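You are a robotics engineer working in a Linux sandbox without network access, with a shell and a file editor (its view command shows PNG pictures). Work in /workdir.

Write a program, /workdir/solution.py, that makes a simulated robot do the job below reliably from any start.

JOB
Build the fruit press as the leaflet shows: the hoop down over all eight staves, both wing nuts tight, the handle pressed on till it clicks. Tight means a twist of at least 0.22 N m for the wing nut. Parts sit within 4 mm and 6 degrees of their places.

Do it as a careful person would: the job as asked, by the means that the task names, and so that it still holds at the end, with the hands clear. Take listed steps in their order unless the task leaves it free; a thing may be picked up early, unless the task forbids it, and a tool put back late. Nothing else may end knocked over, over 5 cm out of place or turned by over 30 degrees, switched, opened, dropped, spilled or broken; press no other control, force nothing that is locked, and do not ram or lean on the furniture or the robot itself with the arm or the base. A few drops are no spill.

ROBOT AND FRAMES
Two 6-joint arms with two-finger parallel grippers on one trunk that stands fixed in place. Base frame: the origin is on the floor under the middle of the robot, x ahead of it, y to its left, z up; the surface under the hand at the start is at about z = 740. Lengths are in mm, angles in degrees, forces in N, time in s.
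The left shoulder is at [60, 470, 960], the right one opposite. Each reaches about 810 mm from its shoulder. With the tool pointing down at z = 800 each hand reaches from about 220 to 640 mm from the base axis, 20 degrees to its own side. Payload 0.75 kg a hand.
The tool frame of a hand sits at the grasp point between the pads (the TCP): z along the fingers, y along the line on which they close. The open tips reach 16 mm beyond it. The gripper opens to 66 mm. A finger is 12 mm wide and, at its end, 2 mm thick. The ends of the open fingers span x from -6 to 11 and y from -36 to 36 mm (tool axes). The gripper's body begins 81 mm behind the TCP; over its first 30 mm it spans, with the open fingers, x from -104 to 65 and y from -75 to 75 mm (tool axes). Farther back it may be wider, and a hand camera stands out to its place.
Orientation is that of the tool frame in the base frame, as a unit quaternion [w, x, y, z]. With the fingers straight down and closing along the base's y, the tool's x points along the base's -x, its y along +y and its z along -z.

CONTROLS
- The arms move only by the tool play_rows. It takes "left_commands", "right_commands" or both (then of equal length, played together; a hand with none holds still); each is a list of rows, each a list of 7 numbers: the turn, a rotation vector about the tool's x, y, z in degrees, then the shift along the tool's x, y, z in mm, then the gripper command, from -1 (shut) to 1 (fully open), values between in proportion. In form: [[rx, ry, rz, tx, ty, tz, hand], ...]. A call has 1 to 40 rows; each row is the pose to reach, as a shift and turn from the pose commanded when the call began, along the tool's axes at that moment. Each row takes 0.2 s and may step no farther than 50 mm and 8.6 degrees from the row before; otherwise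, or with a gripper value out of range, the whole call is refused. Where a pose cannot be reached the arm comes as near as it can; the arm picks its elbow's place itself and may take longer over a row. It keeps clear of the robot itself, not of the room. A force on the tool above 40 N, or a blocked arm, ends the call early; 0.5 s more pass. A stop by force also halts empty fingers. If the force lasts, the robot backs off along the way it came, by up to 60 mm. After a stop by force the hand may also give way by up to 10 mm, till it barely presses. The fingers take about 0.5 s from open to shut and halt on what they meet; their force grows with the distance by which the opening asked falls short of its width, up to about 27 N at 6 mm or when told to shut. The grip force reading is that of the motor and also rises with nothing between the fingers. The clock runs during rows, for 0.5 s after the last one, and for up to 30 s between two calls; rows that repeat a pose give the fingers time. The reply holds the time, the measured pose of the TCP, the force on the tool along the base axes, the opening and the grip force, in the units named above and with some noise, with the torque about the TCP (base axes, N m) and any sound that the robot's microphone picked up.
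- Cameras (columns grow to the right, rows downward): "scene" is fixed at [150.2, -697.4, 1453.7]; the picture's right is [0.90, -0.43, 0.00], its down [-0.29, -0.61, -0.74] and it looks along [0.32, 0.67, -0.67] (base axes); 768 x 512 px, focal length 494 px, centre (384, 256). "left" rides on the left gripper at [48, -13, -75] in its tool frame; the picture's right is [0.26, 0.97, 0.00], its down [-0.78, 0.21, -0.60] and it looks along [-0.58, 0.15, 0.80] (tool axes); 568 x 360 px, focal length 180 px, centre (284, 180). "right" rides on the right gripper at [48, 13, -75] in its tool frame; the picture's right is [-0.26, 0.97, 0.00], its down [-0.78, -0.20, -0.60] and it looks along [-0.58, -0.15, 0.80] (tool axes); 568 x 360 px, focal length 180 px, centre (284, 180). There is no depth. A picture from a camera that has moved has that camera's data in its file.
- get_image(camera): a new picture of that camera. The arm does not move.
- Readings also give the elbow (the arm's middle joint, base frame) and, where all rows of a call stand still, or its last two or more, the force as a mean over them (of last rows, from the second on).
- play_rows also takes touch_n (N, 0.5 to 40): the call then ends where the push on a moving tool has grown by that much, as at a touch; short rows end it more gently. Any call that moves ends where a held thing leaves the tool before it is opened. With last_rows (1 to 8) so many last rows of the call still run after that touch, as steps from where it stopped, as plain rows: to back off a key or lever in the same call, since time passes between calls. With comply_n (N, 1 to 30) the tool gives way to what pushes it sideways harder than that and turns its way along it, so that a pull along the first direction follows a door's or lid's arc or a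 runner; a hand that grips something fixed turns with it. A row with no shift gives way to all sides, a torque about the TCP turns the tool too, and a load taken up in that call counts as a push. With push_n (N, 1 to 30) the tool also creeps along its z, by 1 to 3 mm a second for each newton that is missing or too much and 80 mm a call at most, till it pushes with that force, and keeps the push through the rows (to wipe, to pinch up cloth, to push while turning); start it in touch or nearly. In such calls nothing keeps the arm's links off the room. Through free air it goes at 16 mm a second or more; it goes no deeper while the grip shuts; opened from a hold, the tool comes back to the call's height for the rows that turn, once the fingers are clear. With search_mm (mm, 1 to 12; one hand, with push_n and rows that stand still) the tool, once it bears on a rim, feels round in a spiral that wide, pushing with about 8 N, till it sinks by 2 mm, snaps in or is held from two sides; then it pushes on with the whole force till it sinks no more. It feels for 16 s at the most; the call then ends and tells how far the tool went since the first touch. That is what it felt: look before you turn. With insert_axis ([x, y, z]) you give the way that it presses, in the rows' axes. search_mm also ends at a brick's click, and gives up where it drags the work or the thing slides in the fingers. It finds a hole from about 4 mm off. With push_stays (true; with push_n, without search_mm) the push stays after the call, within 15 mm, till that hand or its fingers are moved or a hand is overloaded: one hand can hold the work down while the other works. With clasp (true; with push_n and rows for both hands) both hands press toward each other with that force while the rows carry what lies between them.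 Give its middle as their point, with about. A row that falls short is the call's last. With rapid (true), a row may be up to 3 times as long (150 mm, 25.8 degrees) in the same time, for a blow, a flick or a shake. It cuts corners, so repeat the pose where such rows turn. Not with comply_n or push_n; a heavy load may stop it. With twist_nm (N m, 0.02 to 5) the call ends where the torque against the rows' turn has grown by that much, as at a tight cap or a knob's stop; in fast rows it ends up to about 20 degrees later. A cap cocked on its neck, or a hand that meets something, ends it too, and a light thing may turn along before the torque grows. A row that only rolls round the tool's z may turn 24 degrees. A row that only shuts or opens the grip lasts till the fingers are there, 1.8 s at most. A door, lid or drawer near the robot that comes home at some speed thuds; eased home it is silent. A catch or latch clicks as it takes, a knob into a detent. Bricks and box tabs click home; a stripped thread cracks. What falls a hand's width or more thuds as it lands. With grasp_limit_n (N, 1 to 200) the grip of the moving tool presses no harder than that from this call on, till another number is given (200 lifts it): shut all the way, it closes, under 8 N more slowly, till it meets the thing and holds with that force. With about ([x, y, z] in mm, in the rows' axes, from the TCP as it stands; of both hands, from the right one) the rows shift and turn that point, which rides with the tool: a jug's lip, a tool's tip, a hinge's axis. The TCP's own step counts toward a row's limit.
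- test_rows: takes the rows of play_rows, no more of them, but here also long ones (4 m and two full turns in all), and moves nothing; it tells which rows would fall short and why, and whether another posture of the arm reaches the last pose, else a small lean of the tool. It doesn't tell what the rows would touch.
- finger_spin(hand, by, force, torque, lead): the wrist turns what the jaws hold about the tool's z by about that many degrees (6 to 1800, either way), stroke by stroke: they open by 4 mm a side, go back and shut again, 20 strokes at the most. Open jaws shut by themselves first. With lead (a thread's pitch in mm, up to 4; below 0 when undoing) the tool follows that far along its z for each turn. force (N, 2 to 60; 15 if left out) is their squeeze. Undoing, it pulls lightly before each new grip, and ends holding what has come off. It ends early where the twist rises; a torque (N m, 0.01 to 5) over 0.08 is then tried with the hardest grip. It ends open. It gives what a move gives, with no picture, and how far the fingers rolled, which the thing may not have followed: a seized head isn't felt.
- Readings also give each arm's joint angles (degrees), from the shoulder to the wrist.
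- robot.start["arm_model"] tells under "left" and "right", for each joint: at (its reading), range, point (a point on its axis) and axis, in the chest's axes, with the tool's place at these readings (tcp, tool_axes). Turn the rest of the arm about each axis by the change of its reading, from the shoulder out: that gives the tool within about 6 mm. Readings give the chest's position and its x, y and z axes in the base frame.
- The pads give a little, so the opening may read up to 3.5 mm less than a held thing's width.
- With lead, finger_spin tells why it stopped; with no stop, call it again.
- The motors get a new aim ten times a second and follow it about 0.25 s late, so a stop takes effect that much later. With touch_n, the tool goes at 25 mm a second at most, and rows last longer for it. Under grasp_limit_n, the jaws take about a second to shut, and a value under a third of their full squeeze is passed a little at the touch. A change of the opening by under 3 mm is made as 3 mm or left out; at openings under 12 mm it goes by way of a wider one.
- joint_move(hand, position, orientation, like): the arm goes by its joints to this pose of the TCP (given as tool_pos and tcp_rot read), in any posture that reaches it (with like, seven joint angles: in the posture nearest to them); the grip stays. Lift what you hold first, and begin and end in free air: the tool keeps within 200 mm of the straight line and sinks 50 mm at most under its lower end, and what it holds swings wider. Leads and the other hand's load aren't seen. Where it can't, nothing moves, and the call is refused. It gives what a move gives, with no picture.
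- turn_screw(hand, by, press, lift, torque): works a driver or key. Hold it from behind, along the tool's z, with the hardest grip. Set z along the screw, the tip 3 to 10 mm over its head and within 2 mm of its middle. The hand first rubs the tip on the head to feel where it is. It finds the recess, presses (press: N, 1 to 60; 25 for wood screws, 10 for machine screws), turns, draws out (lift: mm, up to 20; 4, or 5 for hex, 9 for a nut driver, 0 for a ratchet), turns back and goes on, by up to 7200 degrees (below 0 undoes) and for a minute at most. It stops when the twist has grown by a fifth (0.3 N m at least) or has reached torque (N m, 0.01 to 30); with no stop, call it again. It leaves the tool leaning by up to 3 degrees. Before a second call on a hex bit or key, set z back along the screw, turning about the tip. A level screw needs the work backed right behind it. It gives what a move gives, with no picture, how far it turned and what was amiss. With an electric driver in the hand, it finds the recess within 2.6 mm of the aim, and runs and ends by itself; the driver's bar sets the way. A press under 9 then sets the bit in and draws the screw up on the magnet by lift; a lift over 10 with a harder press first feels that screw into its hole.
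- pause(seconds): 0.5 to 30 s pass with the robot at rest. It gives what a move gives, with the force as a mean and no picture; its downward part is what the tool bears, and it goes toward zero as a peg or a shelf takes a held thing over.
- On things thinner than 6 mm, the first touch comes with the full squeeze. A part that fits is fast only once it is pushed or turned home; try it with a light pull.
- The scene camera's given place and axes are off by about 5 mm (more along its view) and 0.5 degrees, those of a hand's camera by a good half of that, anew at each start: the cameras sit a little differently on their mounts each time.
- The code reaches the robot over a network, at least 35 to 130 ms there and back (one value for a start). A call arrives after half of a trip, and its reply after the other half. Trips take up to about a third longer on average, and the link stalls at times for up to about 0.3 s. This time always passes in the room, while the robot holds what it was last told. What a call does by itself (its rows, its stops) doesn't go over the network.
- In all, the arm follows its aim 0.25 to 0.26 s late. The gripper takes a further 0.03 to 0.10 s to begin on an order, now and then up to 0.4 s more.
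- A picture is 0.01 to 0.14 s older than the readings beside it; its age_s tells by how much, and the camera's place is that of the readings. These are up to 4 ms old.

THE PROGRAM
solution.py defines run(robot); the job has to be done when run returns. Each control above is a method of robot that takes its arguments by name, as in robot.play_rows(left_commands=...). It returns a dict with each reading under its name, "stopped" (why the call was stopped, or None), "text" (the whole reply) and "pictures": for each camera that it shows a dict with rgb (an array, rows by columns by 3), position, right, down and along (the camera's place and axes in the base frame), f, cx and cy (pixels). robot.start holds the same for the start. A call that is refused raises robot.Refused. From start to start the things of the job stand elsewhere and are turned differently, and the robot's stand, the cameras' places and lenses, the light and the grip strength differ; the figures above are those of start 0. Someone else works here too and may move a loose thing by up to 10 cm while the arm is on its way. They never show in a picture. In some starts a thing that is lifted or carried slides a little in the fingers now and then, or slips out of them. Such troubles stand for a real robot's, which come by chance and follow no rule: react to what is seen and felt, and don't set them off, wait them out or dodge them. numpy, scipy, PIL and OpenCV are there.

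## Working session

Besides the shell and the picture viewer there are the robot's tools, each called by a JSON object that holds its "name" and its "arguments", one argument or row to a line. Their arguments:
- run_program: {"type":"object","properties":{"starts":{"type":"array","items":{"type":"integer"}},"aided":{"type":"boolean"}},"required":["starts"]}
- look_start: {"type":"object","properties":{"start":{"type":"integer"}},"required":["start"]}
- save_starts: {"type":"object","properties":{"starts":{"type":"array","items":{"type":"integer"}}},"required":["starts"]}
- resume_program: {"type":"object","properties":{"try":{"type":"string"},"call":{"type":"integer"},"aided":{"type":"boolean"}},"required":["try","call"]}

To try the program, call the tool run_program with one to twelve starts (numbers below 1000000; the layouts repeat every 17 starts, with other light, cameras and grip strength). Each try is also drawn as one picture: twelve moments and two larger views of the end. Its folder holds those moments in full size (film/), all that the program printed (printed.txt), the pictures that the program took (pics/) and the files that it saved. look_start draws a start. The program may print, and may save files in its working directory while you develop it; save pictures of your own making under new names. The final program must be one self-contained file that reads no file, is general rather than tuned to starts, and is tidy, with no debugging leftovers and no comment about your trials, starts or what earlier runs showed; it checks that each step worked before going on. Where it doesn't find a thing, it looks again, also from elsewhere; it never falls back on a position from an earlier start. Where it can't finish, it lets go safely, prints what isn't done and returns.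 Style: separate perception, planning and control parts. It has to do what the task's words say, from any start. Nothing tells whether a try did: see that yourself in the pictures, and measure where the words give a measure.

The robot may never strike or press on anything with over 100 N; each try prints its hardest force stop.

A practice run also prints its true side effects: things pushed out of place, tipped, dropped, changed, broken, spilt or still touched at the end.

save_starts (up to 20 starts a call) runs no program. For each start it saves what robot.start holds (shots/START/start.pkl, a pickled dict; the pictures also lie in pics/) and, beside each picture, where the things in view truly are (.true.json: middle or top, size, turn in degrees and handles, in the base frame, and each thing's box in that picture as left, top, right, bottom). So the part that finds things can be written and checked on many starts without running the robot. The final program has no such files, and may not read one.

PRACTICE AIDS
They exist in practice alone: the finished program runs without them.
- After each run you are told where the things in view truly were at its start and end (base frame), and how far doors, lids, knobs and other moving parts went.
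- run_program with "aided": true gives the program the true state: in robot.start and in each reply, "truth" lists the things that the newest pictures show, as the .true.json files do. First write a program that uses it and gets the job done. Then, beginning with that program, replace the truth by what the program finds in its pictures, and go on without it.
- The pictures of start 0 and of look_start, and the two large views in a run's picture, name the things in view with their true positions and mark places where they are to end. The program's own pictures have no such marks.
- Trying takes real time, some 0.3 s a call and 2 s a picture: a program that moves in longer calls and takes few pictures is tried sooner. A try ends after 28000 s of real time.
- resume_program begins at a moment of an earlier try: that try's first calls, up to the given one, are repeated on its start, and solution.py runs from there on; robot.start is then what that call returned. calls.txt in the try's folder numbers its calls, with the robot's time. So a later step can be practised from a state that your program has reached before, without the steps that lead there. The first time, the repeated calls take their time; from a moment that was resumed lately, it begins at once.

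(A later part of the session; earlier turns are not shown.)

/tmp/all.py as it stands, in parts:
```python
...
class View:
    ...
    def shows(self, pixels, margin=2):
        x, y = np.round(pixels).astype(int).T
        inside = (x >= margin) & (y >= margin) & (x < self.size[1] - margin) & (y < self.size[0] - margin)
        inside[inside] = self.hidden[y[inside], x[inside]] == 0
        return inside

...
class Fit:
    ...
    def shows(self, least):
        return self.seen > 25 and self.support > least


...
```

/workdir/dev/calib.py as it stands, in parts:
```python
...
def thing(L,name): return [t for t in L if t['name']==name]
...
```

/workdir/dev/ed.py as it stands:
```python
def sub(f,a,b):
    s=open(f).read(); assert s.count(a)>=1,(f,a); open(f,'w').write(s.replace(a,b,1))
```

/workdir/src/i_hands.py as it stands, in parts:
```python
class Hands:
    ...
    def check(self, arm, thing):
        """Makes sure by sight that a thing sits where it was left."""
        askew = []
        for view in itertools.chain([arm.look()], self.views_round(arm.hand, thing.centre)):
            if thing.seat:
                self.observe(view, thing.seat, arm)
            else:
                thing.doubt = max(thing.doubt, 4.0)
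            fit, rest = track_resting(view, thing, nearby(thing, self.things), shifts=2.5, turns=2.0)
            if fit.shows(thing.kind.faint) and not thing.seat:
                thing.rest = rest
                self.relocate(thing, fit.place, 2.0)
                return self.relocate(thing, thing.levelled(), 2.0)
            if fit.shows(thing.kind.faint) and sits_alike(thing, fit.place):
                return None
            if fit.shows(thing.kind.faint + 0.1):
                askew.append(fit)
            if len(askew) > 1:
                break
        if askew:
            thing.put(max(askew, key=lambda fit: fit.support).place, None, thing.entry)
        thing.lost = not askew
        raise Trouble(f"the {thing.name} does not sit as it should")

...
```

{"name": "run_program", "arguments": {
  "starts": [0,2,3,4,5,6,7,8,9,10,11,13],
  "aided": true
}}

```text
start 0: the program crashed; ended at 270 s after 237 calls; force stops 0; side effects: none; picture: runs/040_start0/film.png
truly, at the start (base frame, mm): press foot middle [540.0, -41.0, 845.0], turned 98.0 degrees; strainer disc middle [303.0, -124.0, 753.0], turned -71.0 degrees; stave middle [486.0, 291.0, 802.0], turned -103.0 degrees; stave middle [535.0, 279.0, 802.0], turned -103.0 degrees; stave middle [583.0, 268.0, 802.0], turned -103.0 degrees; stave middle [632.0, 256.0, 802.0], turned -103.0 degrees; stave middle [470.0, 223.0, 802.0], turned -103.0 degrees; stave middle [518.0, 211.0, 802.0], turned -103.0 degrees; stave middle [567.0, 200.0, 802.0], turned -103.0 degrees; stave middle [615.0, 188.0, 802.0], turned -103.0 degrees; hoop middle [345.0, -319.0, 749.0], turned 178.0 degrees; press head middle [570.0, -291.0, 800.0], turned 32.0 degrees; wing nut middle [324.0,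 -25.0, 749.0], turned 119.0 degrees; wing nut middle [561.0, 119.0, 749.0], turned -157.0 degrees; press handle middle [329.0, 181.0, 751.0], turned 97.0 degrees; stave rack middle [551.0, 240.0, 753.0], turned -103.0 degrees
truly, at the end (base frame, mm): press foot middle [374.0, 0.0, 845.0], turned 97.0 degrees; strainer disc middle [361.0, -3.0, 803.0], turned -20.0 degrees; stave middle [535.0, 279.0, 802.0], turned -103.0 degrees; stave middle [583.0, 268.0, 802.0], turned -103.0 degrees; stave middle [632.0, 256.0, 802.0], turned -103.0 degrees; stave middle [470.0, 223.0, 802.0], turned -103.0 degrees; stave middle [518.0, 211.0, 802.0], turned -103.0 degrees; stave middle [567.0, 200.0, 802.0], turned -103.0 degrees; stave middle [615.0, 188.0, 802.0], turned -103.0 degrees; hoop middle [345.0, -319.0, 749.0], turned 178.0 degrees; press head middle [570.0, -291.0, 800.0], turned 32.0 degrees; wing nut middle [400.0, -492.0, 751.0], turned -65.0 degrees; wing nut middle [561.0, 119.0, 749.0], turned -157.0 degrees; press handle middle [329.0, 181.0, 751.0], turned 97.0 degrees; stave rack middle [551.0, 240.0, 753.0], turned -103.0 degrees
Traceback (most recent call last):
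  File "solution.py", line 2333, in run
    try: JOB.run()
         ~~~~~~~^^
  File "solution.py", line 2108, in run
    self.persist(self.steps[0][0])
    ~~~~~~~~~~~~^^^^^^^^^^^^^^^^^^
  File "solution.py", line 2278, in g
    try: r=f(*a,**k)
           ~^^^^^^^^
  File "solution.py", line 2124, in persist
    return step()
  File "solution.py", line 2189, in fit_disc
    self.hands.bring(disc, berths(disc.kind, self.one("foot"), shift(z=FLOOR_Z), WALL_TOP - FLOOR_Z))
    ~~~~~~~~~~~~~~~~^^^^^^^^^^^^^^^^^^^^^^^^^^^^^^^^^^^^^^^^^^^^^^^^^^^^^^^^^^^^^^^^^^^^^^^^^^^^^^^^^
  File "solution.py", line 1919, in bring
    self.leave(end)
    ~~~~~~~~~~^^^^^
  File "solution.py", line 2278, in g
    try: r=f(*a,**k)
           ~^^^^^^^^
  File "solution.py", line 1872, in leave
    return self.check(arm, thing)
           ~~~~~~~~~~^^^^^^^^^^^^
  File "solution.py", line 2278, in g
    try: r=f(*a,**k)
           ~^^^^^^^^
  File "solution.py", line 1892, in check
    askew += [fit] * fit.shows(thing.kind.faint + 0.1)
             ~~~~~~^~~~~~~~~~~~~~~~~~~~~~~~~~~~~~~~~~~
TypeError: can't multiply sequence by non-int of type 'numpy.bool'

start 2: the program ran to its end; ended at 1460 s after 1045 calls; force stops 0; side effects: none; picture: runs/040_start2/film.png
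truly, at the start (base frame, mm): press foot middle [441.0, -38.0, 845.0], turned -90.0 degrees; strainer disc middle [334.0, -345.0, 753.0], turned 85.0 degrees; stave middle [365.0, 203.0, 802.0], turned -92.0 degrees; stave middle [415.0, 202.0, 802.0], turned -92.0 degrees; stave middle [465.0, 201.0, 802.0], turned -92.0 degrees; stave middle [515.0, 199.0, 802.0], turned -92.0 degrees; stave middle [363.0, 134.0, 802.0], turned -92.0 degrees; stave middle [413.0, 132.0, 802.0], turned -92.0 degrees; stave middle [463.0, 131.0, 802.0], turned -92.0 degrees; stave middle [513.0, 129.0, 802.0], turned -92.0 degrees; hoop middle [404.0, -511.0, 749.0], turned -21.0 degrees; press head middle [610.0, -310.0, 800.0], turned 71.0 degrees; wing nut middle [534.0, 325.0, 749.0], turned 62.0 degrees; wing nut middle [303.0, -162.0, 749.0], turned -50.0 degrees; press handle middle [370.0, 284.0, 751.0], turned -111.0 degrees; stave rack middle [439.0, 166.0, 753.0], turned -92.0 degrees
truly, at the end (base frame, mm): press foot middle [335.0, -43.0, 845.0], turned -91.0 degrees; strainer disc middle [350.0, -42.0, 803.0], turned 99.0 degrees; stave middle [310.0, -3.0, 840.0], turned -136.0 degrees; stave middle [388.0, -5.0, 840.0], turned 134.0 degrees; stave middle [404.0, -44.0, 840.0], turned -91.0 degrees; stave middle [310.0, -82.0, 840.0], turned -46.0 degrees; stave middle [349.0, 11.0, 840.0], turned -1.0 degrees; stave middle [293.0, -43.0, 840.0], turned -91.0 degrees; stave middle [348.0, -98.0, 840.0], turned 179.0 degrees; hoop middle [348.0, -42.0, 885.0], turned 135.0 degrees; press head middle [348.0, -43.0, 935.0], turned 89.0 degrees; wing nut middle [350.0, 57.0, 950.0], turned 75.0 degrees; wing nut middle [347.0, -143.0, 950.0], turned 36.0 degrees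; press handle middle [348.0, -43.0, 993.0], turned 89.0 degrees
188 Trying again: the disc is not where it was.
1044 The press is built.

start 3: the program ran to its end; ended at 477 s after 92 calls; force stops 0; side effects: none; picture: runs/040_start3/film.png
truly, at the start (base frame, mm): press foot middle [456.0, -8.0, 845.0], turned -86.0 degrees; strainer disc middle [278.0, -75.0, 753.0], turned 179.0 degrees; stave middle [318.0, 235.0, 802.0], turned -92.0 degrees; stave middle [368.0, 233.0, 802.0], turned -92.0 degrees; stave middle [418.0, 231.0, 802.0], turned -92.0 degrees; stave middle [468.0, 229.0, 802.0], turned -92.0 degrees; stave middle [315.0, 165.0, 802.0], turned -92.0 degrees; stave middle [365.0, 163.0, 802.0], turned -92.0 degrees; stave middle [415.0, 161.0, 802.0], turned -92.0 degrees; stave middle [465.0, 159.0, 802.0], turned -92.0 degrees; hoop middle [324.0, -318.0, 749.0], turned 105.0 degrees; press head middle [624.0, -315.0, 800.0], turned 83.0 degrees; wing nut middle [461.0, -228.0, 749.0], turned -115.0 degrees; wing nut middle [287.0, 51.0, 749.0], turned 43.0 degrees; press handle middle [584.0, 225.0, 751.0], turned -4.0 degrees; stave rack middle [392.0, 197.0, 753.0], turned -92.0 degrees
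truly, at the end (base frame, mm): press foot middle [456.0, -8.0, 845.0], turned -86.0 degrees; strainer disc middle [278.0, -75.0, 753.0], turned 179.0 degrees; stave middle [318.0, 235.0, 802.0], turned -92.0 degrees; stave middle [368.0, 233.0, 802.0], turned -92.0 degrees; stave middle [418.0, 231.0, 802.0], turned -92.0 degrees; stave middle [468.0, 229.0, 802.0], turned -92.0 degrees; stave middle [315.0, 165.0, 802.0], turned -92.0 degrees; stave middle [365.0, 163.0, 802.0], turned -92.0 degrees; stave middle [415.0, 161.0, 802.0], turned -92.0 degrees; stave middle [465.0, 159.0, 802.0], turned -92.0 degrees; hoop middle [324.0, -318.0, 749.0], turned 105.0 degrees; press head middle [624.0, -315.0, 800.0], turned 83.0 degrees; wing nut middle [461.0, -228.0, 749.0], turned -115.0 degrees; wing nut middle [330.0, -4.0, 749.0], turned 46.0 degrees; press handle middle [584.0, 225.0, 751.0], turned -4.0 degrees; stave rack middle [392.0, 197.0, 753.0], turned -92.0 degrees
33 Trying again: the nut is not where it was.
49 Trying again: the nut lies otherwise than it seemed.
54 Trying again: the nut lies otherwise than it seemed.
59 Trying again: the nut lies otherwise than it seemed.
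64 Trying again: the nut lies otherwise than it seemed.
69 Trying again: the nut lies otherwise than it seemed.
74 Trying again: the nut lies otherwise than it seemed.
79 Trying again: the nut lies otherwise than it seemed.
84 Trying again: the nut lies otherwise than it seemed.
89 Trying again: the nut lies otherwise than it seemed.
91 Stopped, because the nut could not be put in its place. Not done: laying out the nuts, drawing the foot near, the strainer disc, the staves, the hoop, the head, the wing nuts, the handle.

start 4: the program crashed; ended at 314 s after 163 calls; force stops 0; side effects: none; picture: runs/040_start4/film.png
truly, at the start (base frame, mm): press foot middle [495.0, -9.0, 845.0], turned -92.0 degrees; strainer disc middle [319.0, -209.0, 753.0], turned -127.0 degrees; stave middle [455.0, 297.0, 802.0], turned -92.0 degrees; stave middle [505.0, 295.0, 802.0], turned -92.0 degrees; stave middle [555.0, 294.0, 802.0], turned -92.0 degrees; stave middle [605.0, 292.0, 802.0], turned -92.0 degrees; stave middle [453.0, 227.0, 802.0], turned -92.0 degrees; stave middle [503.0, 225.0, 802.0], turned -92.0 degrees; stave middle [553.0, 224.0, 802.0], turned -92.0 degrees; stave middle [603.0, 222.0, 802.0], turned -92.0 degrees; hoop middle [348.0, -414.0, 749.0], turned -89.0 degrees; press head middle [558.0, -281.0, 800.0], turned 133.0 degrees; wing nut middle [423.0, 152.0, 749.0], turned 138.0 degrees; wing nut middle [368.0, 231.0, 749.0], turned 169.0 degrees; press handle middle [668.0, 113.0, 751.0], turned 172.0 degrees; stave rack middle [529.0, 260.0, 753.0], turned -92.0 degrees
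truly, at the end (base frame, mm): press foot middle [495.0, -9.0, 845.0], turned -92.0 degrees; strainer disc middle [319.0, -209.0, 753.0], turned -127.0 degrees; stave middle [455.0, 297.0, 802.0], turned -92.0 degrees; stave middle [505.0, 295.0, 802.0], turned -92.0 degrees; stave middle [555.0, 294.0, 802.0], turned -92.0 degrees; stave middle [605.0, 292.0, 802.0], turned -92.0 degrees; stave middle [453.0, 227.0, 802.0], turned -92.0 degrees; stave middle [503.0, 225.0, 802.0], turned -92.0 degrees; stave middle [553.0, 224.0, 802.0], turned -92.0 degrees; stave middle [603.0, 222.0, 802.0], turned -92.0 degrees; hoop middle [348.0, -414.0, 749.0], turned -89.0 degrees; press head middle [558.0, -281.0, 800.0], turned 133.0 degrees; wing nut middle [425.0, -284.0, 751.0], turned -153.0 degrees; wing nut middle [341.0, 253.0, 751.0], turned -165.0 degrees; press handle middle [668.0, 113.0, 751.0], turned 172.0 degrees; leaflet middle [816.0, -84.0, 873.0], turned -91.0 degrees
61 Trying again: the nut lies otherwise than it seemed.
128 Trying again: the nut lies otherwise than it seemed.
Traceback (most recent call last):
  File "solution.py", line 2333, in run
    try: JOB.run()
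         ~~~~~~~^^
  File "solution.py", line 2108, in run
    self.persist(self.steps[0][0])
    ~~~~~~~~~~~~^^^^^^^^^^^^^^^^^^
  File "solution.py", line 2278, in g
    try: r=f(*a,**k)
           ~^^^^^^^^
  File "solution.py", line 2124, in persist
    return step()
  File "solution.py", line 2169, in lay_out_nuts
    self.put_aside(nut, [hand], path)
    ~~~~~~~~~~~~~~^^^^^^^^^^^^^^^^^^^
  File "solution.py", line 2159, in put_aside
    hands.bring(thing, places)
    ~~~~~~~~~~~^^^^^^^^^^^^^^^
  File "solution.py", line 1919, in bring
    self.leave(end)
    ~~~~~~~~~~^^^^^
  File "solution.py", line 2278, in g
    try: r=f(*a,**k)
           ~^^^^^^^^
  File "solution.py", line 1872, in leave
    return self.check(arm, thing)
           ~~~~~~~~~~^^^^^^^^^^^^
  File "solution.py", line 2278, in g
    try: r=f(*a,**k)
           ~^^^^^^^^
  File "solution.py", line 1892, in check
    askew += [fit] * fit.shows(thing.kind.faint + 0.1)
             ~~~~~~^~~~~~~~~~~~~~~~~~~~~~~~~~~~~~~~~~~
TypeError: can't multiply sequence by non-int of type 'numpy.bool'

start 5: the program crashed; ended at 719 s after 639 calls; force stops 1, the hardest at 40 N; side effects: none; picture: runs/040_start5/film.png
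truly, at the start (base frame, mm): press foot middle [617.0, -116.0, 845.0], turned -81.0 degrees; strainer disc middle [371.0, -231.0, 753.0], turned -56.0 degrees; stave middle [444.0, 179.0, 802.0], turned -98.0 degrees; stave middle [494.0, 172.0, 802.0], turned -98.0 degrees; stave middle [543.0, 165.0, 802.0], turned -98.0 degrees; stave middle [593.0, 157.0, 802.0], turned -98.0 degrees; stave middle [434.0, 110.0, 802.0], turned -98.0 degrees; stave middle [484.0, 103.0, 802.0], turned -98.0 degrees; stave middle [533.0, 95.0, 802.0], turned -98.0 degrees; stave middle [583.0, 88.0, 802.0], turned -98.0 degrees; hoop middle [388.0, -435.0, 749.0], turned -33.0 degrees; press head middle [621.0, -370.0, 800.0], turned -141.0 degrees; wing nut middle [301.0, 126.0, 749.0], turned 90.0 degrees; wing nut middle [328.0, -67.0, 749.0], turned -57.0 degrees; press handle middle [678.0, 218.0, 751.0], turned 174.0 degrees; stave rack middle [514.0, 134.0, 753.0], turned -98.0 degrees
truly, at the end (base frame, mm): press foot middle [347.0, -40.0, 845.0], turned -76.0 degrees; strainer disc middle [362.0, -36.0, 803.0], turned -150.0 degrees; stave middle [494.0, 172.0, 802.0], turned -99.0 degrees; stave middle [414.0, -23.0, 840.0], turned -76.0 degrees; stave middle [593.0, 157.0, 802.0], turned -99.0 degrees; stave middle [308.0, -50.0, 840.0], turned -76.0 degrees; stave middle [533.0, 95.0, 802.0], turned -99.0 degrees; stave middle [374.0, -90.0, 840.0], turned -166.0 degrees; hoop middle [388.0, -435.0, 749.0], turned -33.0 degrees; press head middle [621.0, -370.0, 800.0], turned -141.0 degrees; wing nut middle [498.0, -298.0, 751.0], turned 76.0 degrees; press handle middle [678.0, 218.0, 751.0], turned 174.0 degrees; stave rack middle [513.0, 134.0, 753.0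], turned -99.0 degrees
Traceback (most recent call last):
  File "solution.py", line 2333, in run
    try: JOB.run()
         ~~~~~~~^^
  File "solution.py", line 2108, in run
    self.persist(self.steps[0][0])
    ~~~~~~~~~~~~^^^^^^^^^^^^^^^^^^
  File "solution.py", line 2278, in g
    try: r=f(*a,**k)
           ~^^^^^^^^
  File "solution.py", line 2124, in persist
    return step()
  File "solution.py", line 2204, in fit_staves
    hands.bring(min(loose, key=effort), ring[k])
    ~~~~~~~~~~~^^^^^^^^^^^^^^^^^^^^^^^^^^^^^^^^^
  File "solution.py", line 1919, in bring
    self.leave(end)
    ~~~~~~~~~~^^^^^
  File "solution.py", line 2278, in g
    try: r=f(*a,**k)
           ~^^^^^^^^
  File "solution.py", line 1872, in leave
    return self.check(arm, thing)
           ~~~~~~~~~~^^^^^^^^^^^^
  File "solution.py", line 2278, in g
    try: r=f(*a,**k)
           ~^^^^^^^^
  File "solution.py", line 1892, in check
    askew += [fit] * fit.shows(thing.kind.faint + 0.1)
             ~~~~~~^~~~~~~~~~~~~~~~~~~~~~~~~~~~~~~~~~~
TypeError: can't multiply sequence by non-int of type 'numpy.bool'

start 6: the program ran to its end; ended at 1550 s after 1163 calls; force stops 0; side effects: none; picture: runs/040_start6/film.png
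truly, at the start (base frame, mm): press foot middle [532.0, -54.0, 845.0], turned 101.0 degrees; strainer disc middle [304.0, -36.0, 753.0], turned 93.0 degrees; stave middle [380.0, 201.0, 802.0], turned -92.0 degrees; stave middle [430.0, 199.0, 802.0], turned -92.0 degrees; stave middle [480.0, 198.0, 802.0], turned -92.0 degrees; stave middle [529.0, 196.0, 802.0], turned -92.0 degrees; stave middle [377.0, 131.0, 802.0], turned -92.0 degrees; stave middle [427.0, 129.0, 802.0], turned -92.0 degrees; stave middle [477.0, 128.0, 802.0], turned -92.0 degrees; stave middle [527.0, 126.0, 802.0], turned -92.0 degrees; hoop middle [342.0, -363.0, 749.0], turned 17.0 degrees; press head middle [590.0, -448.0, 800.0], turned -109.0 degrees; wing nut middle [356.0, -215.0, 749.0], turned 101.0 degrees; wing nut middle [304.0, 166.0, 749.0], turned 85.0 degrees; press handle middle [627.0, 323.0, 751.0], turned 90.0 degrees; stave rack middle [453.0, 164.0, 753.0], turned -92.0 degrees
truly, at the end (base frame, mm): press foot middle [372.0, -35.0, 845.0], turned 102.0 degrees; strainer disc middle [359.0, -37.0, 803.0], turned -90.0 degrees; stave middle [312.0, -8.0, 840.0], turned 57.0 degrees; stave middle [388.0, 8.0, 840.0], turned 147.0 degrees; stave middle [404.0, -67.0, 840.0], turned 57.0 degrees; stave middle [328.0, -83.0, 840.0], turned -33.0 degrees; stave middle [346.0, 16.0, 840.0], turned 12.0 degrees; stave middle [305.0, -49.0, 840.0], turned -78.0 degrees; stave middle [370.0, -91.0, 840.0], turned -168.0 degrees; hoop middle [357.0, -38.0, 885.0], turned -39.0 degrees; press head middle [359.0, -37.0, 935.0], turned -78.0 degrees; wing nut middle [379.0, -135.0, 950.0], turned 29.0 degrees; wing nut middle [337.0, 60.0, 950.0], turned -32.0 degrees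; press handle middle [359.0, -37.0, 993.0], turned 103.0 degrees
1162 The press is built.

start 7: the program ran to its end; ended at 1199 s after 847 calls; force stops 0; side effects: none; picture: runs/040_start7/film.png
truly, at the start (base frame, mm): press foot middle [494.0, -58.0, 845.0], turned -85.0 degrees; strainer disc middle [408.0, -269.0, 753.0], turned 130.0 degrees; stave middle [483.0, 240.0, 802.0], turned -89.0 degrees; stave middle [533.0, 241.0, 802.0], turned -89.0 degrees; stave middle [583.0, 242.0, 802.0], turned -89.0 degrees; stave middle [633.0, 243.0, 802.0], turned -89.0 degrees; stave middle [484.0, 170.0, 802.0], turned -89.0 degrees; stave middle [534.0, 171.0, 802.0], turned -89.0 degrees; stave middle [584.0, 172.0, 802.0], turned -89.0 degrees; stave middle [634.0, 173.0, 802.0], turned -89.0 degrees; hoop middle [419.0, -459.0, 749.0], turned 48.0 degrees; press head middle [626.0, -346.0, 800.0], turned 112.0 degrees; wing nut middle [419.0, 134.0, 749.0], turned 27.0 degrees; wing nut middle [692.0, -129.0, 749.0], turned 171.0 degrees; press handle middle [377.0, 241.0, 751.0], turned 48.0 degrees; stave rack middle [559.0, 207.0, 753.0], turned -89.0 degrees
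truly, at the end (base frame, mm): press foot middle [357.0, -8.0, 845.0], turned -89.0 degrees; strainer disc middle [372.0, -7.0, 803.0], turned 149.0 degrees; stave middle [331.0, 31.0, 840.0], turned -134.0 degrees; stave middle [332.0, -47.0, 840.0], turned -44.0 degrees; stave middle [371.0, -63.0, 840.0], turned -179.0 degrees; stave middle [408.0, 32.0, 840.0], turned -44.0 degrees; stave middle [410.0, -46.0, 840.0], turned 46.0 degrees; stave middle [315.0, -8.0, 840.0], turned -89.0 degrees; stave middle [425.0, -7.0, 840.0], turned -89.0 degrees; hoop middle [371.0, -7.0, 885.0], turned -107.0 degrees; press head middle [371.0, -7.0, 935.0], turned 91.0 degrees; wing nut middle [368.0, 92.0, 950.0], turned 115.0 degrees; wing nut middle [692.0, -129.0, 749.0], turned 171.0 degrees; press handle middle [377.0, 241.0, 751.0], turned 48.0 degrees
43 Trying again: the fingers did not get the nut.
48 Trying again: the nut lies otherwise than it seemed.
52 Trying again: the nut lies otherwise than it seemed.
225 Trying again: the disc is not where it was.
846 Stopped, because the nut cannot be brought to its place. Not done: the wing nuts, the handle.

start 8: the program crashed; ended at 1467 s after 1069 calls; force stops 0; side effects: fp handle is still touched; picture: runs/040_start8/film.png
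truly, at the start (base frame, mm): press foot middle [441.0, -72.0, 845.0], turned -170.0 degrees; strainer disc middle [300.0, -268.0, 753.0], turned -74.0 degrees; stave middle [449.0, 194.0, 802.0], turned -102.0 degrees; stave middle [498.0, 184.0, 802.0], turned -102.0 degrees; stave middle [547.0, 173.0, 802.0], turned -102.0 degrees; stave middle [596.0, 163.0, 802.0], turned -102.0 degrees; stave middle [435.0, 126.0, 802.0], turned -102.0 degrees; stave middle [484.0, 115.0, 802.0], turned -102.0 degrees; stave middle [532.0, 105.0, 802.0], turned -102.0 degrees; stave middle [581.0, 94.0, 802.0], turned -102.0 degrees; hoop middle [304.0, -428.0, 749.0], turned -92.0 degrees; press head middle [534.0, -422.0, 800.0], turned -75.0 degrees; wing nut middle [271.0, -166.0, 749.0], turned 10.0 degrees; wing nut middle [265.0, -65.0, 749.0], turned 60.0 degrees; press handle middle [334.0, 163.0, 751.0], turned -16.0 degrees; stave rack middle [515.0, 144.0, 753.0], turned -102.0 degrees
truly, at the end (base frame, mm): press foot middle [369.0, -17.0, 845.0], turned 123.0 degrees; strainer disc middle [360.0, -24.0, 803.0], turned 178.0 degrees; stave middle [304.0, -13.0, 840.0], turned 78.0 degrees; stave middle [347.0, -78.0, 840.0], turned -11.0 degrees; stave middle [313.0, -55.0, 840.0], turned -56.0 degrees; stave middle [369.0, 30.0, 840.0], turned -12.0 degrees; stave middle [412.0, -35.0, 840.0], turned -101.0 degrees; stave middle [404.0, 6.0, 840.0], turned -56.0 degrees; stave middle [328.0, 22.0, 840.0], turned -146.0 degrees; stave middle [388.0, -70.0, 840.0], turned -147.0 degrees; hoop middle [359.0, -23.0, 885.0], turned 82.0 degrees; press head middle [358.0, -24.0, 935.0], turned -57.0 degrees; wing nut middle [413.0, -107.0, 950.0], turned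 174.0 degrees; wing nut middle [303.0, 59.0, 950.0], turned -90.0 degrees; press handle middle [358.0, -24.0, 994.0], turned 122.0 degrees; stave rack middle [516.0, 144.0, 753.0], turned -103.0 degrees
61 Trying again: the nut lies otherwise than it seemed.
Traceback (most recent call last):
  File "solution.py", line 2333, in run
    try: JOB.run()
         ~~~~~~~^^
  File "solution.py", line 2108, in run
    self.persist(self.steps[0][0])
    ~~~~~~~~~~~~^^^^^^^^^^^^^^^^^^
  File "solution.py", line 2278, in g
    try: r=f(*a,**k)
           ~^^^^^^^^
  File "solution.py", line 2124, in persist
    return step()
  File "solution.py", line 2236, in fit_handle
    hands.bring(handle, berths(handle.kind, head, shift(z=PEG_TOP - 14), 14))
    ~~~~~~~~~~~^^^^^^^^^^^^^^^^^^^^^^^^^^^^^^^^^^^^^^^^^^^^^^^^^^^^^^^^^^^^^^
  File "solution.py", line 1919, in bring
    self.leave(end)
    ~~~~~~~~~~^^^^^
  File "solution.py", line 2278, in g
    try: r=f(*a,**k)
           ~^^^^^^^^
  File "solution.py", line 1872, in leave
    return self.check(arm, thing)
           ~~~~~~~~~~^^^^^^^^^^^^
  File "solution.py", line 2278, in g
    try: r=f(*a,**k)
           ~^^^^^^^^
  File "solution.py", line 1892, in check
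    askew += [fit] * fit.shows(thing.kind.faint + 0.1)
             ~~~~~~^~~~~~~~~~~~~~~~~~~~~~~~~~~~~~~~~~~
TypeError: can't multiply sequence by non-int of type 'numpy.bool'

start 9: the program ran to its end; ended at 1591 s after 1211 calls; force stops 0; side effects: none; picture: runs/040_start9/film.png
truly, at the start (base frame, mm): press foot middle [495.0, -51.0, 845.0], turned -94.0 degrees; strainer disc middle [344.0, -240.0, 753.0], turned -87.0 degrees; stave middle [450.0, 195.0, 802.0], turned -90.0 degrees; stave middle [500.0, 195.0, 802.0], turned -90.0 degrees; stave middle [550.0, 195.0, 802.0], turned -90.0 degrees; stave middle [600.0, 195.0, 802.0], turned -90.0 degrees; stave middle [450.0, 125.0, 802.0], turned -90.0 degrees; stave middle [500.0, 125.0, 802.0], turned -90.0 degrees; stave middle [550.0, 125.0, 802.0], turned -90.0 degrees; stave middle [600.0, 125.0, 802.0], turned -90.0 degrees; hoop middle [389.0, -432.0, 749.0], turned -134.0 degrees; press head middle [628.0, -310.0, 800.0], turned -25.0 degrees; wing nut middle [310.0, 56.0, 749.0], turned 160.0 degrees; wing nut middle [344.0, -135.0, 749.0], turned 90.0 degrees; press handle middle [570.0, 267.0, 751.0], turned 104.0 degrees; stave rack middle [525.0, 160.0, 753.0], turned -90.0 degrees
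truly, at the end (base frame, mm): press foot middle [356.0, -23.0, 845.0], turned -82.0 degrees; strainer disc middle [370.0, -19.0, 803.0], turned -77.0 degrees; stave middle [326.0, 12.0, 840.0], turned -127.0 degrees; stave middle [403.0, 23.0, 840.0], turned 143.0 degrees; stave middle [362.0, 34.0, 840.0], turned 8.0 degrees; stave middle [315.0, -28.0, 840.0], turned -82.0 degrees; stave middle [336.0, -65.0, 840.0], turned -37.0 degrees; stave middle [413.0, -54.0, 840.0], turned -127.0 degrees; stave middle [424.0, -13.0, 840.0], turned -82.0 degrees; stave middle [378.0, -75.0, 840.0], turned -172.0 degrees; hoop middle [370.0, -21.0, 885.0], turned 45.0 degrees; press head middle [370.0, -21.0, 935.0], turned -82.0 degrees; wing nut middle [355.0, 78.0, 950.0], turned -56.0 degrees; wing nut middle [384.0, -120.0, 950.0], turned -155.0 degrees; press handle middle [370.0, -21.0, 993.0], turned 99.0 degrees
736 Trying again: the hoop does not go in.
1210 The press is built.

start 10: the program ran to its end; ended at 1768 s after 1282 calls; force stops 0; side effects: none; picture: runs/040_start10/film.png
truly, at the start (base frame, mm): press foot middle [486.0, -39.0, 845.0], turned -87.0 degrees; strainer disc middle [293.0, -161.0, 753.0], turned 17.0 degrees; stave middle [446.0, 212.0, 802.0], turned -67.0 degrees; stave middle [492.0, 231.0, 802.0], turned -67.0 degrees; stave middle [538.0, 251.0, 802.0], turned -67.0 degrees; stave middle [584.0, 271.0, 802.0], turned -67.0 degrees; stave middle [474.0, 147.0, 802.0], turned -67.0 degrees; stave middle [520.0, 167.0, 802.0], turned -67.0 degrees; stave middle [566.0, 187.0, 802.0], turned -67.0 degrees; stave middle [612.0, 206.0, 802.0], turned -67.0 degrees; hoop middle [340.0, -330.0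, 749.0], turned 92.0 degrees; press head middle [602.0, -334.0, 800.0], turned -118.0 degrees; wing nut middle [273.0, -30.0, 749.0], turned 48.0 degrees; wing nut middle [402.0, 375.0, 749.0], turned 133.0 degrees; press handle middle [304.0, 302.0, 751.0], turned -100.0 degrees; stave rack middle [529.0, 209.0, 753.0], turned -67.0 degrees
truly, at the end (base frame, mm): press foot middle [335.0, -19.0, 845.0], turned -81.0 degrees; strainer disc middle [349.0, -16.0, 803.0], turned 11.0 degrees; stave middle [304.0, 15.0, 840.0], turned 54.0 degrees; stave middle [381.0, 27.0, 840.0], turned -36.0 degrees; stave middle [393.0, -49.0, 840.0], turned 54.0 degrees; stave middle [295.0, -26.0, 840.0], turned -81.0 degrees; stave middle [317.0, -61.0, 840.0], turned -36.0 degrees; stave middle [340.0, 37.0, 840.0], turned 9.0 degrees; stave middle [403.0, -8.0, 840.0], turned -81.0 degrees; stave middle [358.0, -71.0, 840.0], turned -171.0 degrees; hoop middle [349.0, -15.0, 885.0], turned 5.0 degrees; press head middle [349.0, -17.0, 935.0], turned -81.0 degrees; wing nut middle [365.0, -115.0, 950.0], turned 168.0 degrees; wing nut middle [333.0, 82.0, 950.0], turned -79.0 degrees; press handle middle [349.0, -17.0, 993.0], turned 99.0 degrees
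30 Trying again: the nut is not where it was.
59 Trying again: the fingers did not get the nut.
64 Trying again: the nut is not where it was.
93 Trying again: the fingers did not get the nut.
97 Trying again: the nut is not where it was.
815 Trying again: the hoop does not go in.
1281 The press is built.

start 11: the program crashed; ended at 408 s after 367 calls; force stops 0; side effects: none; picture: runs/040_start11/film.png
truly, at the start (base frame, mm): press foot middle [544.0, -20.0, 845.0], turned 37.0 degrees; strainer disc middle [302.0, -157.0, 753.0], turned -63.0 degrees; stave middle [404.0, 245.0, 802.0], turned -88.0 degrees; stave middle [454.0, 247.0, 802.0], turned -88.0 degrees; stave middle [504.0, 249.0, 802.0], turned -88.0 degrees; stave middle [554.0, 252.0, 802.0], turned -88.0 degrees; stave middle [407.0, 175.0, 802.0], turned -88.0 degrees; stave middle [457.0, 177.0, 802.0], turned -88.0 degrees; stave middle [507.0, 180.0, 802.0], turned -88.0 degrees; stave middle [557.0, 182.0, 802.0], turned -88.0 degrees; hoop middle [354.0, -373.0, 749.0], turned -129.0 degrees; press head middle [538.0, -387.0, 800.0], turned 87.0 degrees; wing nut middle [321.0, 47.0, 749.0], turned -112.0 degrees; wing nut middle [298.0, 280.0, 749.0], turned -67.0 degrees; press handle middle [550.0, 337.0, 751.0], turned 116.0 degrees; stave rack middle [481.0, 213.0, 753.0], turned -88.0 degrees
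truly, at the end (base frame, mm): press foot middle [343.0, -23.0, 845.0], turned -52.0 degrees; strainer disc middle [354.0, -15.0, 803.0], turned 88.0 degrees; stave middle [404.0, 245.0, 802.0], turned -88.0 degrees; stave middle [454.0, 247.0, 802.0], turned -88.0 degrees; stave middle [504.0, 249.0, 802.0], turned -88.0 degrees; stave middle [554.0, 252.0, 802.0], turned -88.0 degrees; stave middle [407.0, 175.0, 802.0], turned -88.0 degrees; stave middle [457.0, 177.0, 802.0], turned -88.0 degrees; stave middle [507.0, 180.0, 802.0], turned -88.0 degrees; stave middle [557.0, 182.0, 802.0], turned -88.0 degrees; hoop middle [354.0, -373.0, 749.0], turned -129.0 degrees; press head middle [538.0, -387.0, 800.0], turned 87.0 degrees; wing nut middle [379.0, -543.0, 751.0], turned -100.0 degrees; press handle middle [550.0, 337.0, 751.0], turned 116.0 degrees; stave rack middle [481.0, 213.0, 753.0], turned -88.0 degrees
Traceback (most recent call last):
  File "solution.py", line 2333, in run
    try: JOB.run()
         ~~~~~~~^^
  File "solution.py", line 2108, in run
    self.persist(self.steps[0][0])
    ~~~~~~~~~~~~^^^^^^^^^^^^^^^^^^
  File "solution.py", line 2278, in g
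    try: r=f(*a,**k)
           ~^^^^^^^^
  File "solution.py", line 2124, in persist
    return step()
  File "solution.py", line 2189, in fit_disc
    self.hands.bring(disc, berths(disc.kind, self.one("foot"), shift(z=FLOOR_Z), WALL_TOP - FLOOR_Z))
    ~~~~~~~~~~~~~~~~^^^^^^^^^^^^^^^^^^^^^^^^^^^^^^^^^^^^^^^^^^^^^^^^^^^^^^^^^^^^^^^^^^^^^^^^^^^^^^^^^
  File "solution.py", line 1919, in bring
    self.leave(end)
    ~~~~~~~~~~^^^^^
  File "solution.py", line 2278, in g
    try: r=f(*a,**k)
           ~^^^^^^^^
  File "solution.py", line 1872, in leave
    return self.check(arm, thing)
           ~~~~~~~~~~^^^^^^^^^^^^
  File "solution.py", line 2278, in g
    try: r=f(*a,**k)
           ~^^^^^^^^
  File "solution.py", line 1892, in check
    askew += [fit] * fit.shows(thing.kind.faint + 0.1)
             ~~~~~~^~~~~~~~~~~~~~~~~~~~~~~~~~~~~~~~~~~
TypeError: can't multiply sequence by non-int of type 'numpy.bool'

start 13: the program ran to its end; ended at 1529 s after 1124 calls; force stops 0; side effects: none; picture: runs/040_start13/film.png
truly, at the start (base frame, mm): press foot middle [565.0, -31.0, 845.0], turned -90.0 degrees; strainer disc middle [388.0, -223.0, 753.0], turned -101.0 degrees; stave middle [436.0, 231.0, 802.0], turned -98.0 degrees; stave middle [486.0, 224.0, 802.0], turned -98.0 degrees; stave middle [536.0, 217.0, 802.0], turned -98.0 degrees; stave middle [585.0, 210.0, 802.0], turned -98.0 degrees; stave middle [427.0, 162.0, 802.0], turned -98.0 degrees; stave middle [476.0, 155.0, 802.0], turned -98.0 degrees; stave middle [526.0, 148.0, 802.0], turned -98.0 degrees; stave middle [575.0, 141.0, 802.0], turned -98.0 degrees; hoop middle [402.0, -378.0, 749.0], turned 178.0 degrees; press head middle [647.0, -346.0, 800.0], turned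 -81.0 degrees; wing nut middle [302.0, -81.0, 749.0], turned -2.0 degrees; wing nut middle [315.0, 42.0, 749.0], turned 147.0 degrees; press handle middle [743.0, 227.0, 751.0], turned -88.0 degrees; stave rack middle [506.0, 186.0, 753.0], turned -98.0 degrees
truly, at the end (base frame, mm): press foot middle [360.0, -21.0, 845.0], turned -80.0 degrees; strainer disc middle [373.0, -16.0, 803.0], turned 18.0 degrees; stave middle [328.0, 12.0, 840.0], turned 56.0 degrees; stave middle [342.0, -63.0, 840.0], turned 145.0 degrees; stave middle [362.0, 36.0, 840.0], turned 10.0 degrees; stave middle [319.0, -29.0, 840.0], turned -80.0 degrees; stave middle [404.0, 27.0, 840.0], turned 145.0 degrees; stave middle [418.0, -50.0, 840.0], turned 56.0 degrees; stave middle [426.0, -9.0, 840.0], turned -80.0 degrees; stave middle [382.0, -73.0, 840.0], turned -170.0 degrees; hoop middle [374.0, -18.0, 885.0], turned 77.0 degrees; press head middle [373.0, -17.0, 935.0], turned -79.0 degrees; wing nut middle [391.0, -117.0, 950.0], turned -160.0 degrees; wing nut middle [355.0, 80.0, 950.0], turned -36.0 degrees; press handle middle [373.0, -17.0, 993.0], turned -79.0 degrees
1123 The press is built.
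```

```bash
cd /workdir/dev && python3 - <<'EOF'
from ed import sub
sub('/workdir/src/i_hands.py','''            askew += [fit] * fit.shows(thing.kind.faint + 0.1)
''','''            if fit.shows(thing.kind.faint + 0.1):
                askew.append(fit)
''')
EOF
for s in 0 4 5 8 11; do echo "--- $s"; tail -12 ../runs/040_start$s/log.txt | cut -c1-200; done
```

```text
--- 0
228   step to [359.3  -6.3 797.8] miss [-0.   0.5  1.7] F [1.4 1.  0.9] gap 15.0
229   step to [359.3  -6.3 794.3] miss [0.1 0.6 1.9] F [2.2 0.7 6.2] gap 15.0
230   step to [359.3  -6.3 790.8] miss [0.1 0.8 5.2] F [ 1.6  1.6 10.3] gap 15.0
231   step to [359.3  -6.3 790.8] miss [0.6 1.2 5.1] F [ 0.4  1.  13.2] gap 15.0
232 track foot 0.69 1046 moved [ 0.1 -0.  -0. ] [0.1 0.  0.1]
232 held disc 0.75 118 slack 0.12 lips moved [ 0.   0.1 -0.1] [-0.1  0.2 -0. ] at [359.7  -7.8 809.2] [([361.0, -3.0, 803.0], -20.0, 0)]
234   grip 38 38.0
235   step to [360.6  -6.1 825.1] miss [1.1 0.8 0.5] F [-0.5 -0.4 -3. ] gap 38.0
236   step to [360.9  -6.6 858.1] miss [ 0.3 -0.2  0.1] F [-0.8 -0.3 -2.3] gap 38.0
237 track foot 0.66 1497 moved [0.1 0.1 0.4] [-0.   0.  -0.1]
237 track disc 0.79 154 moved [ 0.8 -1.4  5.9] [ 0.2  1.2 -0.4]
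237 cpu 246.47
--- 4
152   step to [ 424.6 -285.5  747.4] miss [-1.6 -0.2  0.2] F [-0.3 -0.7  1.6] gap 39.3
153   step to [ 424.6 -285.5  747.4] miss [-1.9 -0.3 -0.8] F [-4.2 -2.6  2.4] gap 39.3
154   step to [ 424.6 -285.5  747.4] miss [ 0.5  0.9 -0.1] F [-2.3 -0.7  1.9] gap 39.3
155   step to [ 424.6 -285.5  747.4] miss [ 0.7  0.3 -1.7] F [ 2.7  1.1 -0.1] gap 16.5
156   step to [ 424.6 -285.5  744.6] miss [-0.9 -0.1  0.3] F [-3.2 -0.8  2.4] gap 16.5
157   step to [ 424.6 -285.5  741.9] miss [-0.8 -0.1  3.1] F [-4.3 -2.   4.4] gap 16.5
158   step to [ 424.6 -285.5  739.1] miss [-0.5  0.1  5.5] F [-7.7 -3.3 11.7] gap 16.5
160   grip 64 64.2
161   step to [ 427.6 -283.6  769.5] miss [ 1.  -0.9  1.2] F [-0.6 -0.2 -2.9] gap 64.2
162   step to [ 437.9 -275.4  799.8] miss [ 0.4 -0.4 -0.5] F [-1.3  0.2 -2.6] gap 64.2
163 track nut 0.34 86 moved [-0.4  1.6  0.1] [-0.7  0.4 -0.3]
163 cpu 242.88
--- 5
630   step to [310.8 -45.2 802.4] miss [ 0.2 -1.   2.4] F [-0.2 -2.6  3. ] gap 9.0
631   step to [310.8 -45.2 798.9] miss [-1.2 -1.2  2. ] F [ 0.4 -1.2  1.3] gap 9.0
632   step to [310.8 -45.2 795.4] miss [-1.5  0.   1.8] F [-4.8  5.2  0.8] gap 9.0
633   step to [310.8 -45.2 791.9] miss [-1.2 -0.9  1.5] F [-0.7 -1.1  2.8] gap 9.0
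634 track foot 0.69 989 moved [-0.1 -0.4  0.2] [-0.  -0.1  0. ]
634 held stave 0.69 77 slack 0.12 lips moved [ 0.2 -0.  -0.1] [-0.   0.1 -0. ] at [310.7 -45.2 843.4] [([307.0, -50.0, 841.0], -76.0, 1)]
636   grip 34 34.0
637   step to [309.  -43.6 896.9] miss [-0.1 -0.2  1.2] F [-0.1 -0.1 -3.6] gap 34.0
638   step to [307.  -37.8 929.3] miss [-0.9 -0.7 -1.8] F [-0.8 -0.5 -2.6] gap 34.0
639 track foot 0.65 1239 moved [-0.  -0.2  1.3] [-0.3  0.   0. ]
639 track stave 0.68 99 moved [ 2.1 -4.9 -3.5] [-3.  -0.1 -0.5]
639 cpu 299.79
--- 8
1060   step to [355.2 -21.7 988.4] miss [-2.9 -2.1 -2. ] F [-1.3  1.7  0.2] gap 24.7
1061   step to [355.2 -21.7 985.3] miss [-2.8 -1.7  0.1] F [-0.2  0.  -2.5] gap 24.7
1062   step to [355.2 -21.7 982.1] miss [-2.7 -1.8  2.2] F [  2.7 -12.6   2.9] gap 24.7
1063   step to [355.2 -21.7 982.1] miss [-2.6 -1.8  2.1] F [  1.8 -14.5   3. ] gap 24.7
1064 track head 0.7 325 moved [-0.2 -0.2 -0.3] [-0.   0.1 -0.1]
1064 held handle 0.41 180 slack 0.12 lips moved [0. 0. 0.] [0.  0.1 0.1] at [351.5 -23.6 996.1] [([357.0, -24.0, 994.0], 126.0, 4)]
1066   grip 50 49.8
1067   step to [ 339.6  -27.6 1013.4] miss [-0.2 -0.4 -1.2] F [-1.  -1.   0.2] gap 49.8
1068   step to [ 318.2  -34.3 1037.6] miss [ -2.5   7.6 -31.1] F [-1.1  7.  -0.7] gap 49.8
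1069 track head 0.68 402 moved [ 0.3 -0.3  0.3] [ 0.1 -0.2  0.1]
1069 track handle 0.48 167 moved [-4.2 -1.8  1.5] [ 2.6 -1.5 -2.9]
1069 cpu 250.68
--- 11
358   step to [350.4  -9.3 794. ] miss [ 0.6  0.2 -0.3] F [0.1 0.8 1.9] gap 14.9
359   step to [350.4  -9.3 790.5] miss [ 0.6 -0.2  1.3] F [-1.9 -2.9  4.8] gap 14.9
360   step to [350.4  -9.3 787. ] miss [ 0.7 -0.2  4.8] F [-3.2 -6.   8.2] gap 14.9
361   step to [350.4  -9.3 787. ] miss [1.  0.2 4.8] F [-5.2 -8.8 11.7] gap 14.9
362 track foot 0.74 903 moved [ 0.4 -0.1  0.4] [-0.  0. -0.]
362 held disc 0.77 120 slack 0.12 lips moved [-0.  -0.  -0.1] [-0.   0.1  0. ] at [350.4 -10.8 805.3] [([353.0, -15.0, 803.0], 88.0, 0)]
364   grip 38 38.0
365   step to [352.   -8.3 819.8] miss [-0.3  0.   0.6] F [-0.8  0.5 -2.8] gap 38.0
366   step to [351.9  -8.6 852.8] miss [ 0.1  1.3 -0.3] F [ 0.4 -0.8 -2.8] gap 38.0
367 track foot 0.71 1310 moved [-0.5  0.3 -0.6] [-0.1 -0.   0. ]
367 track disc 0.8 154 moved [ 0.4 -0.3  4.9] [-0.8  0.5  0.1]
367 cpu 119.04
```

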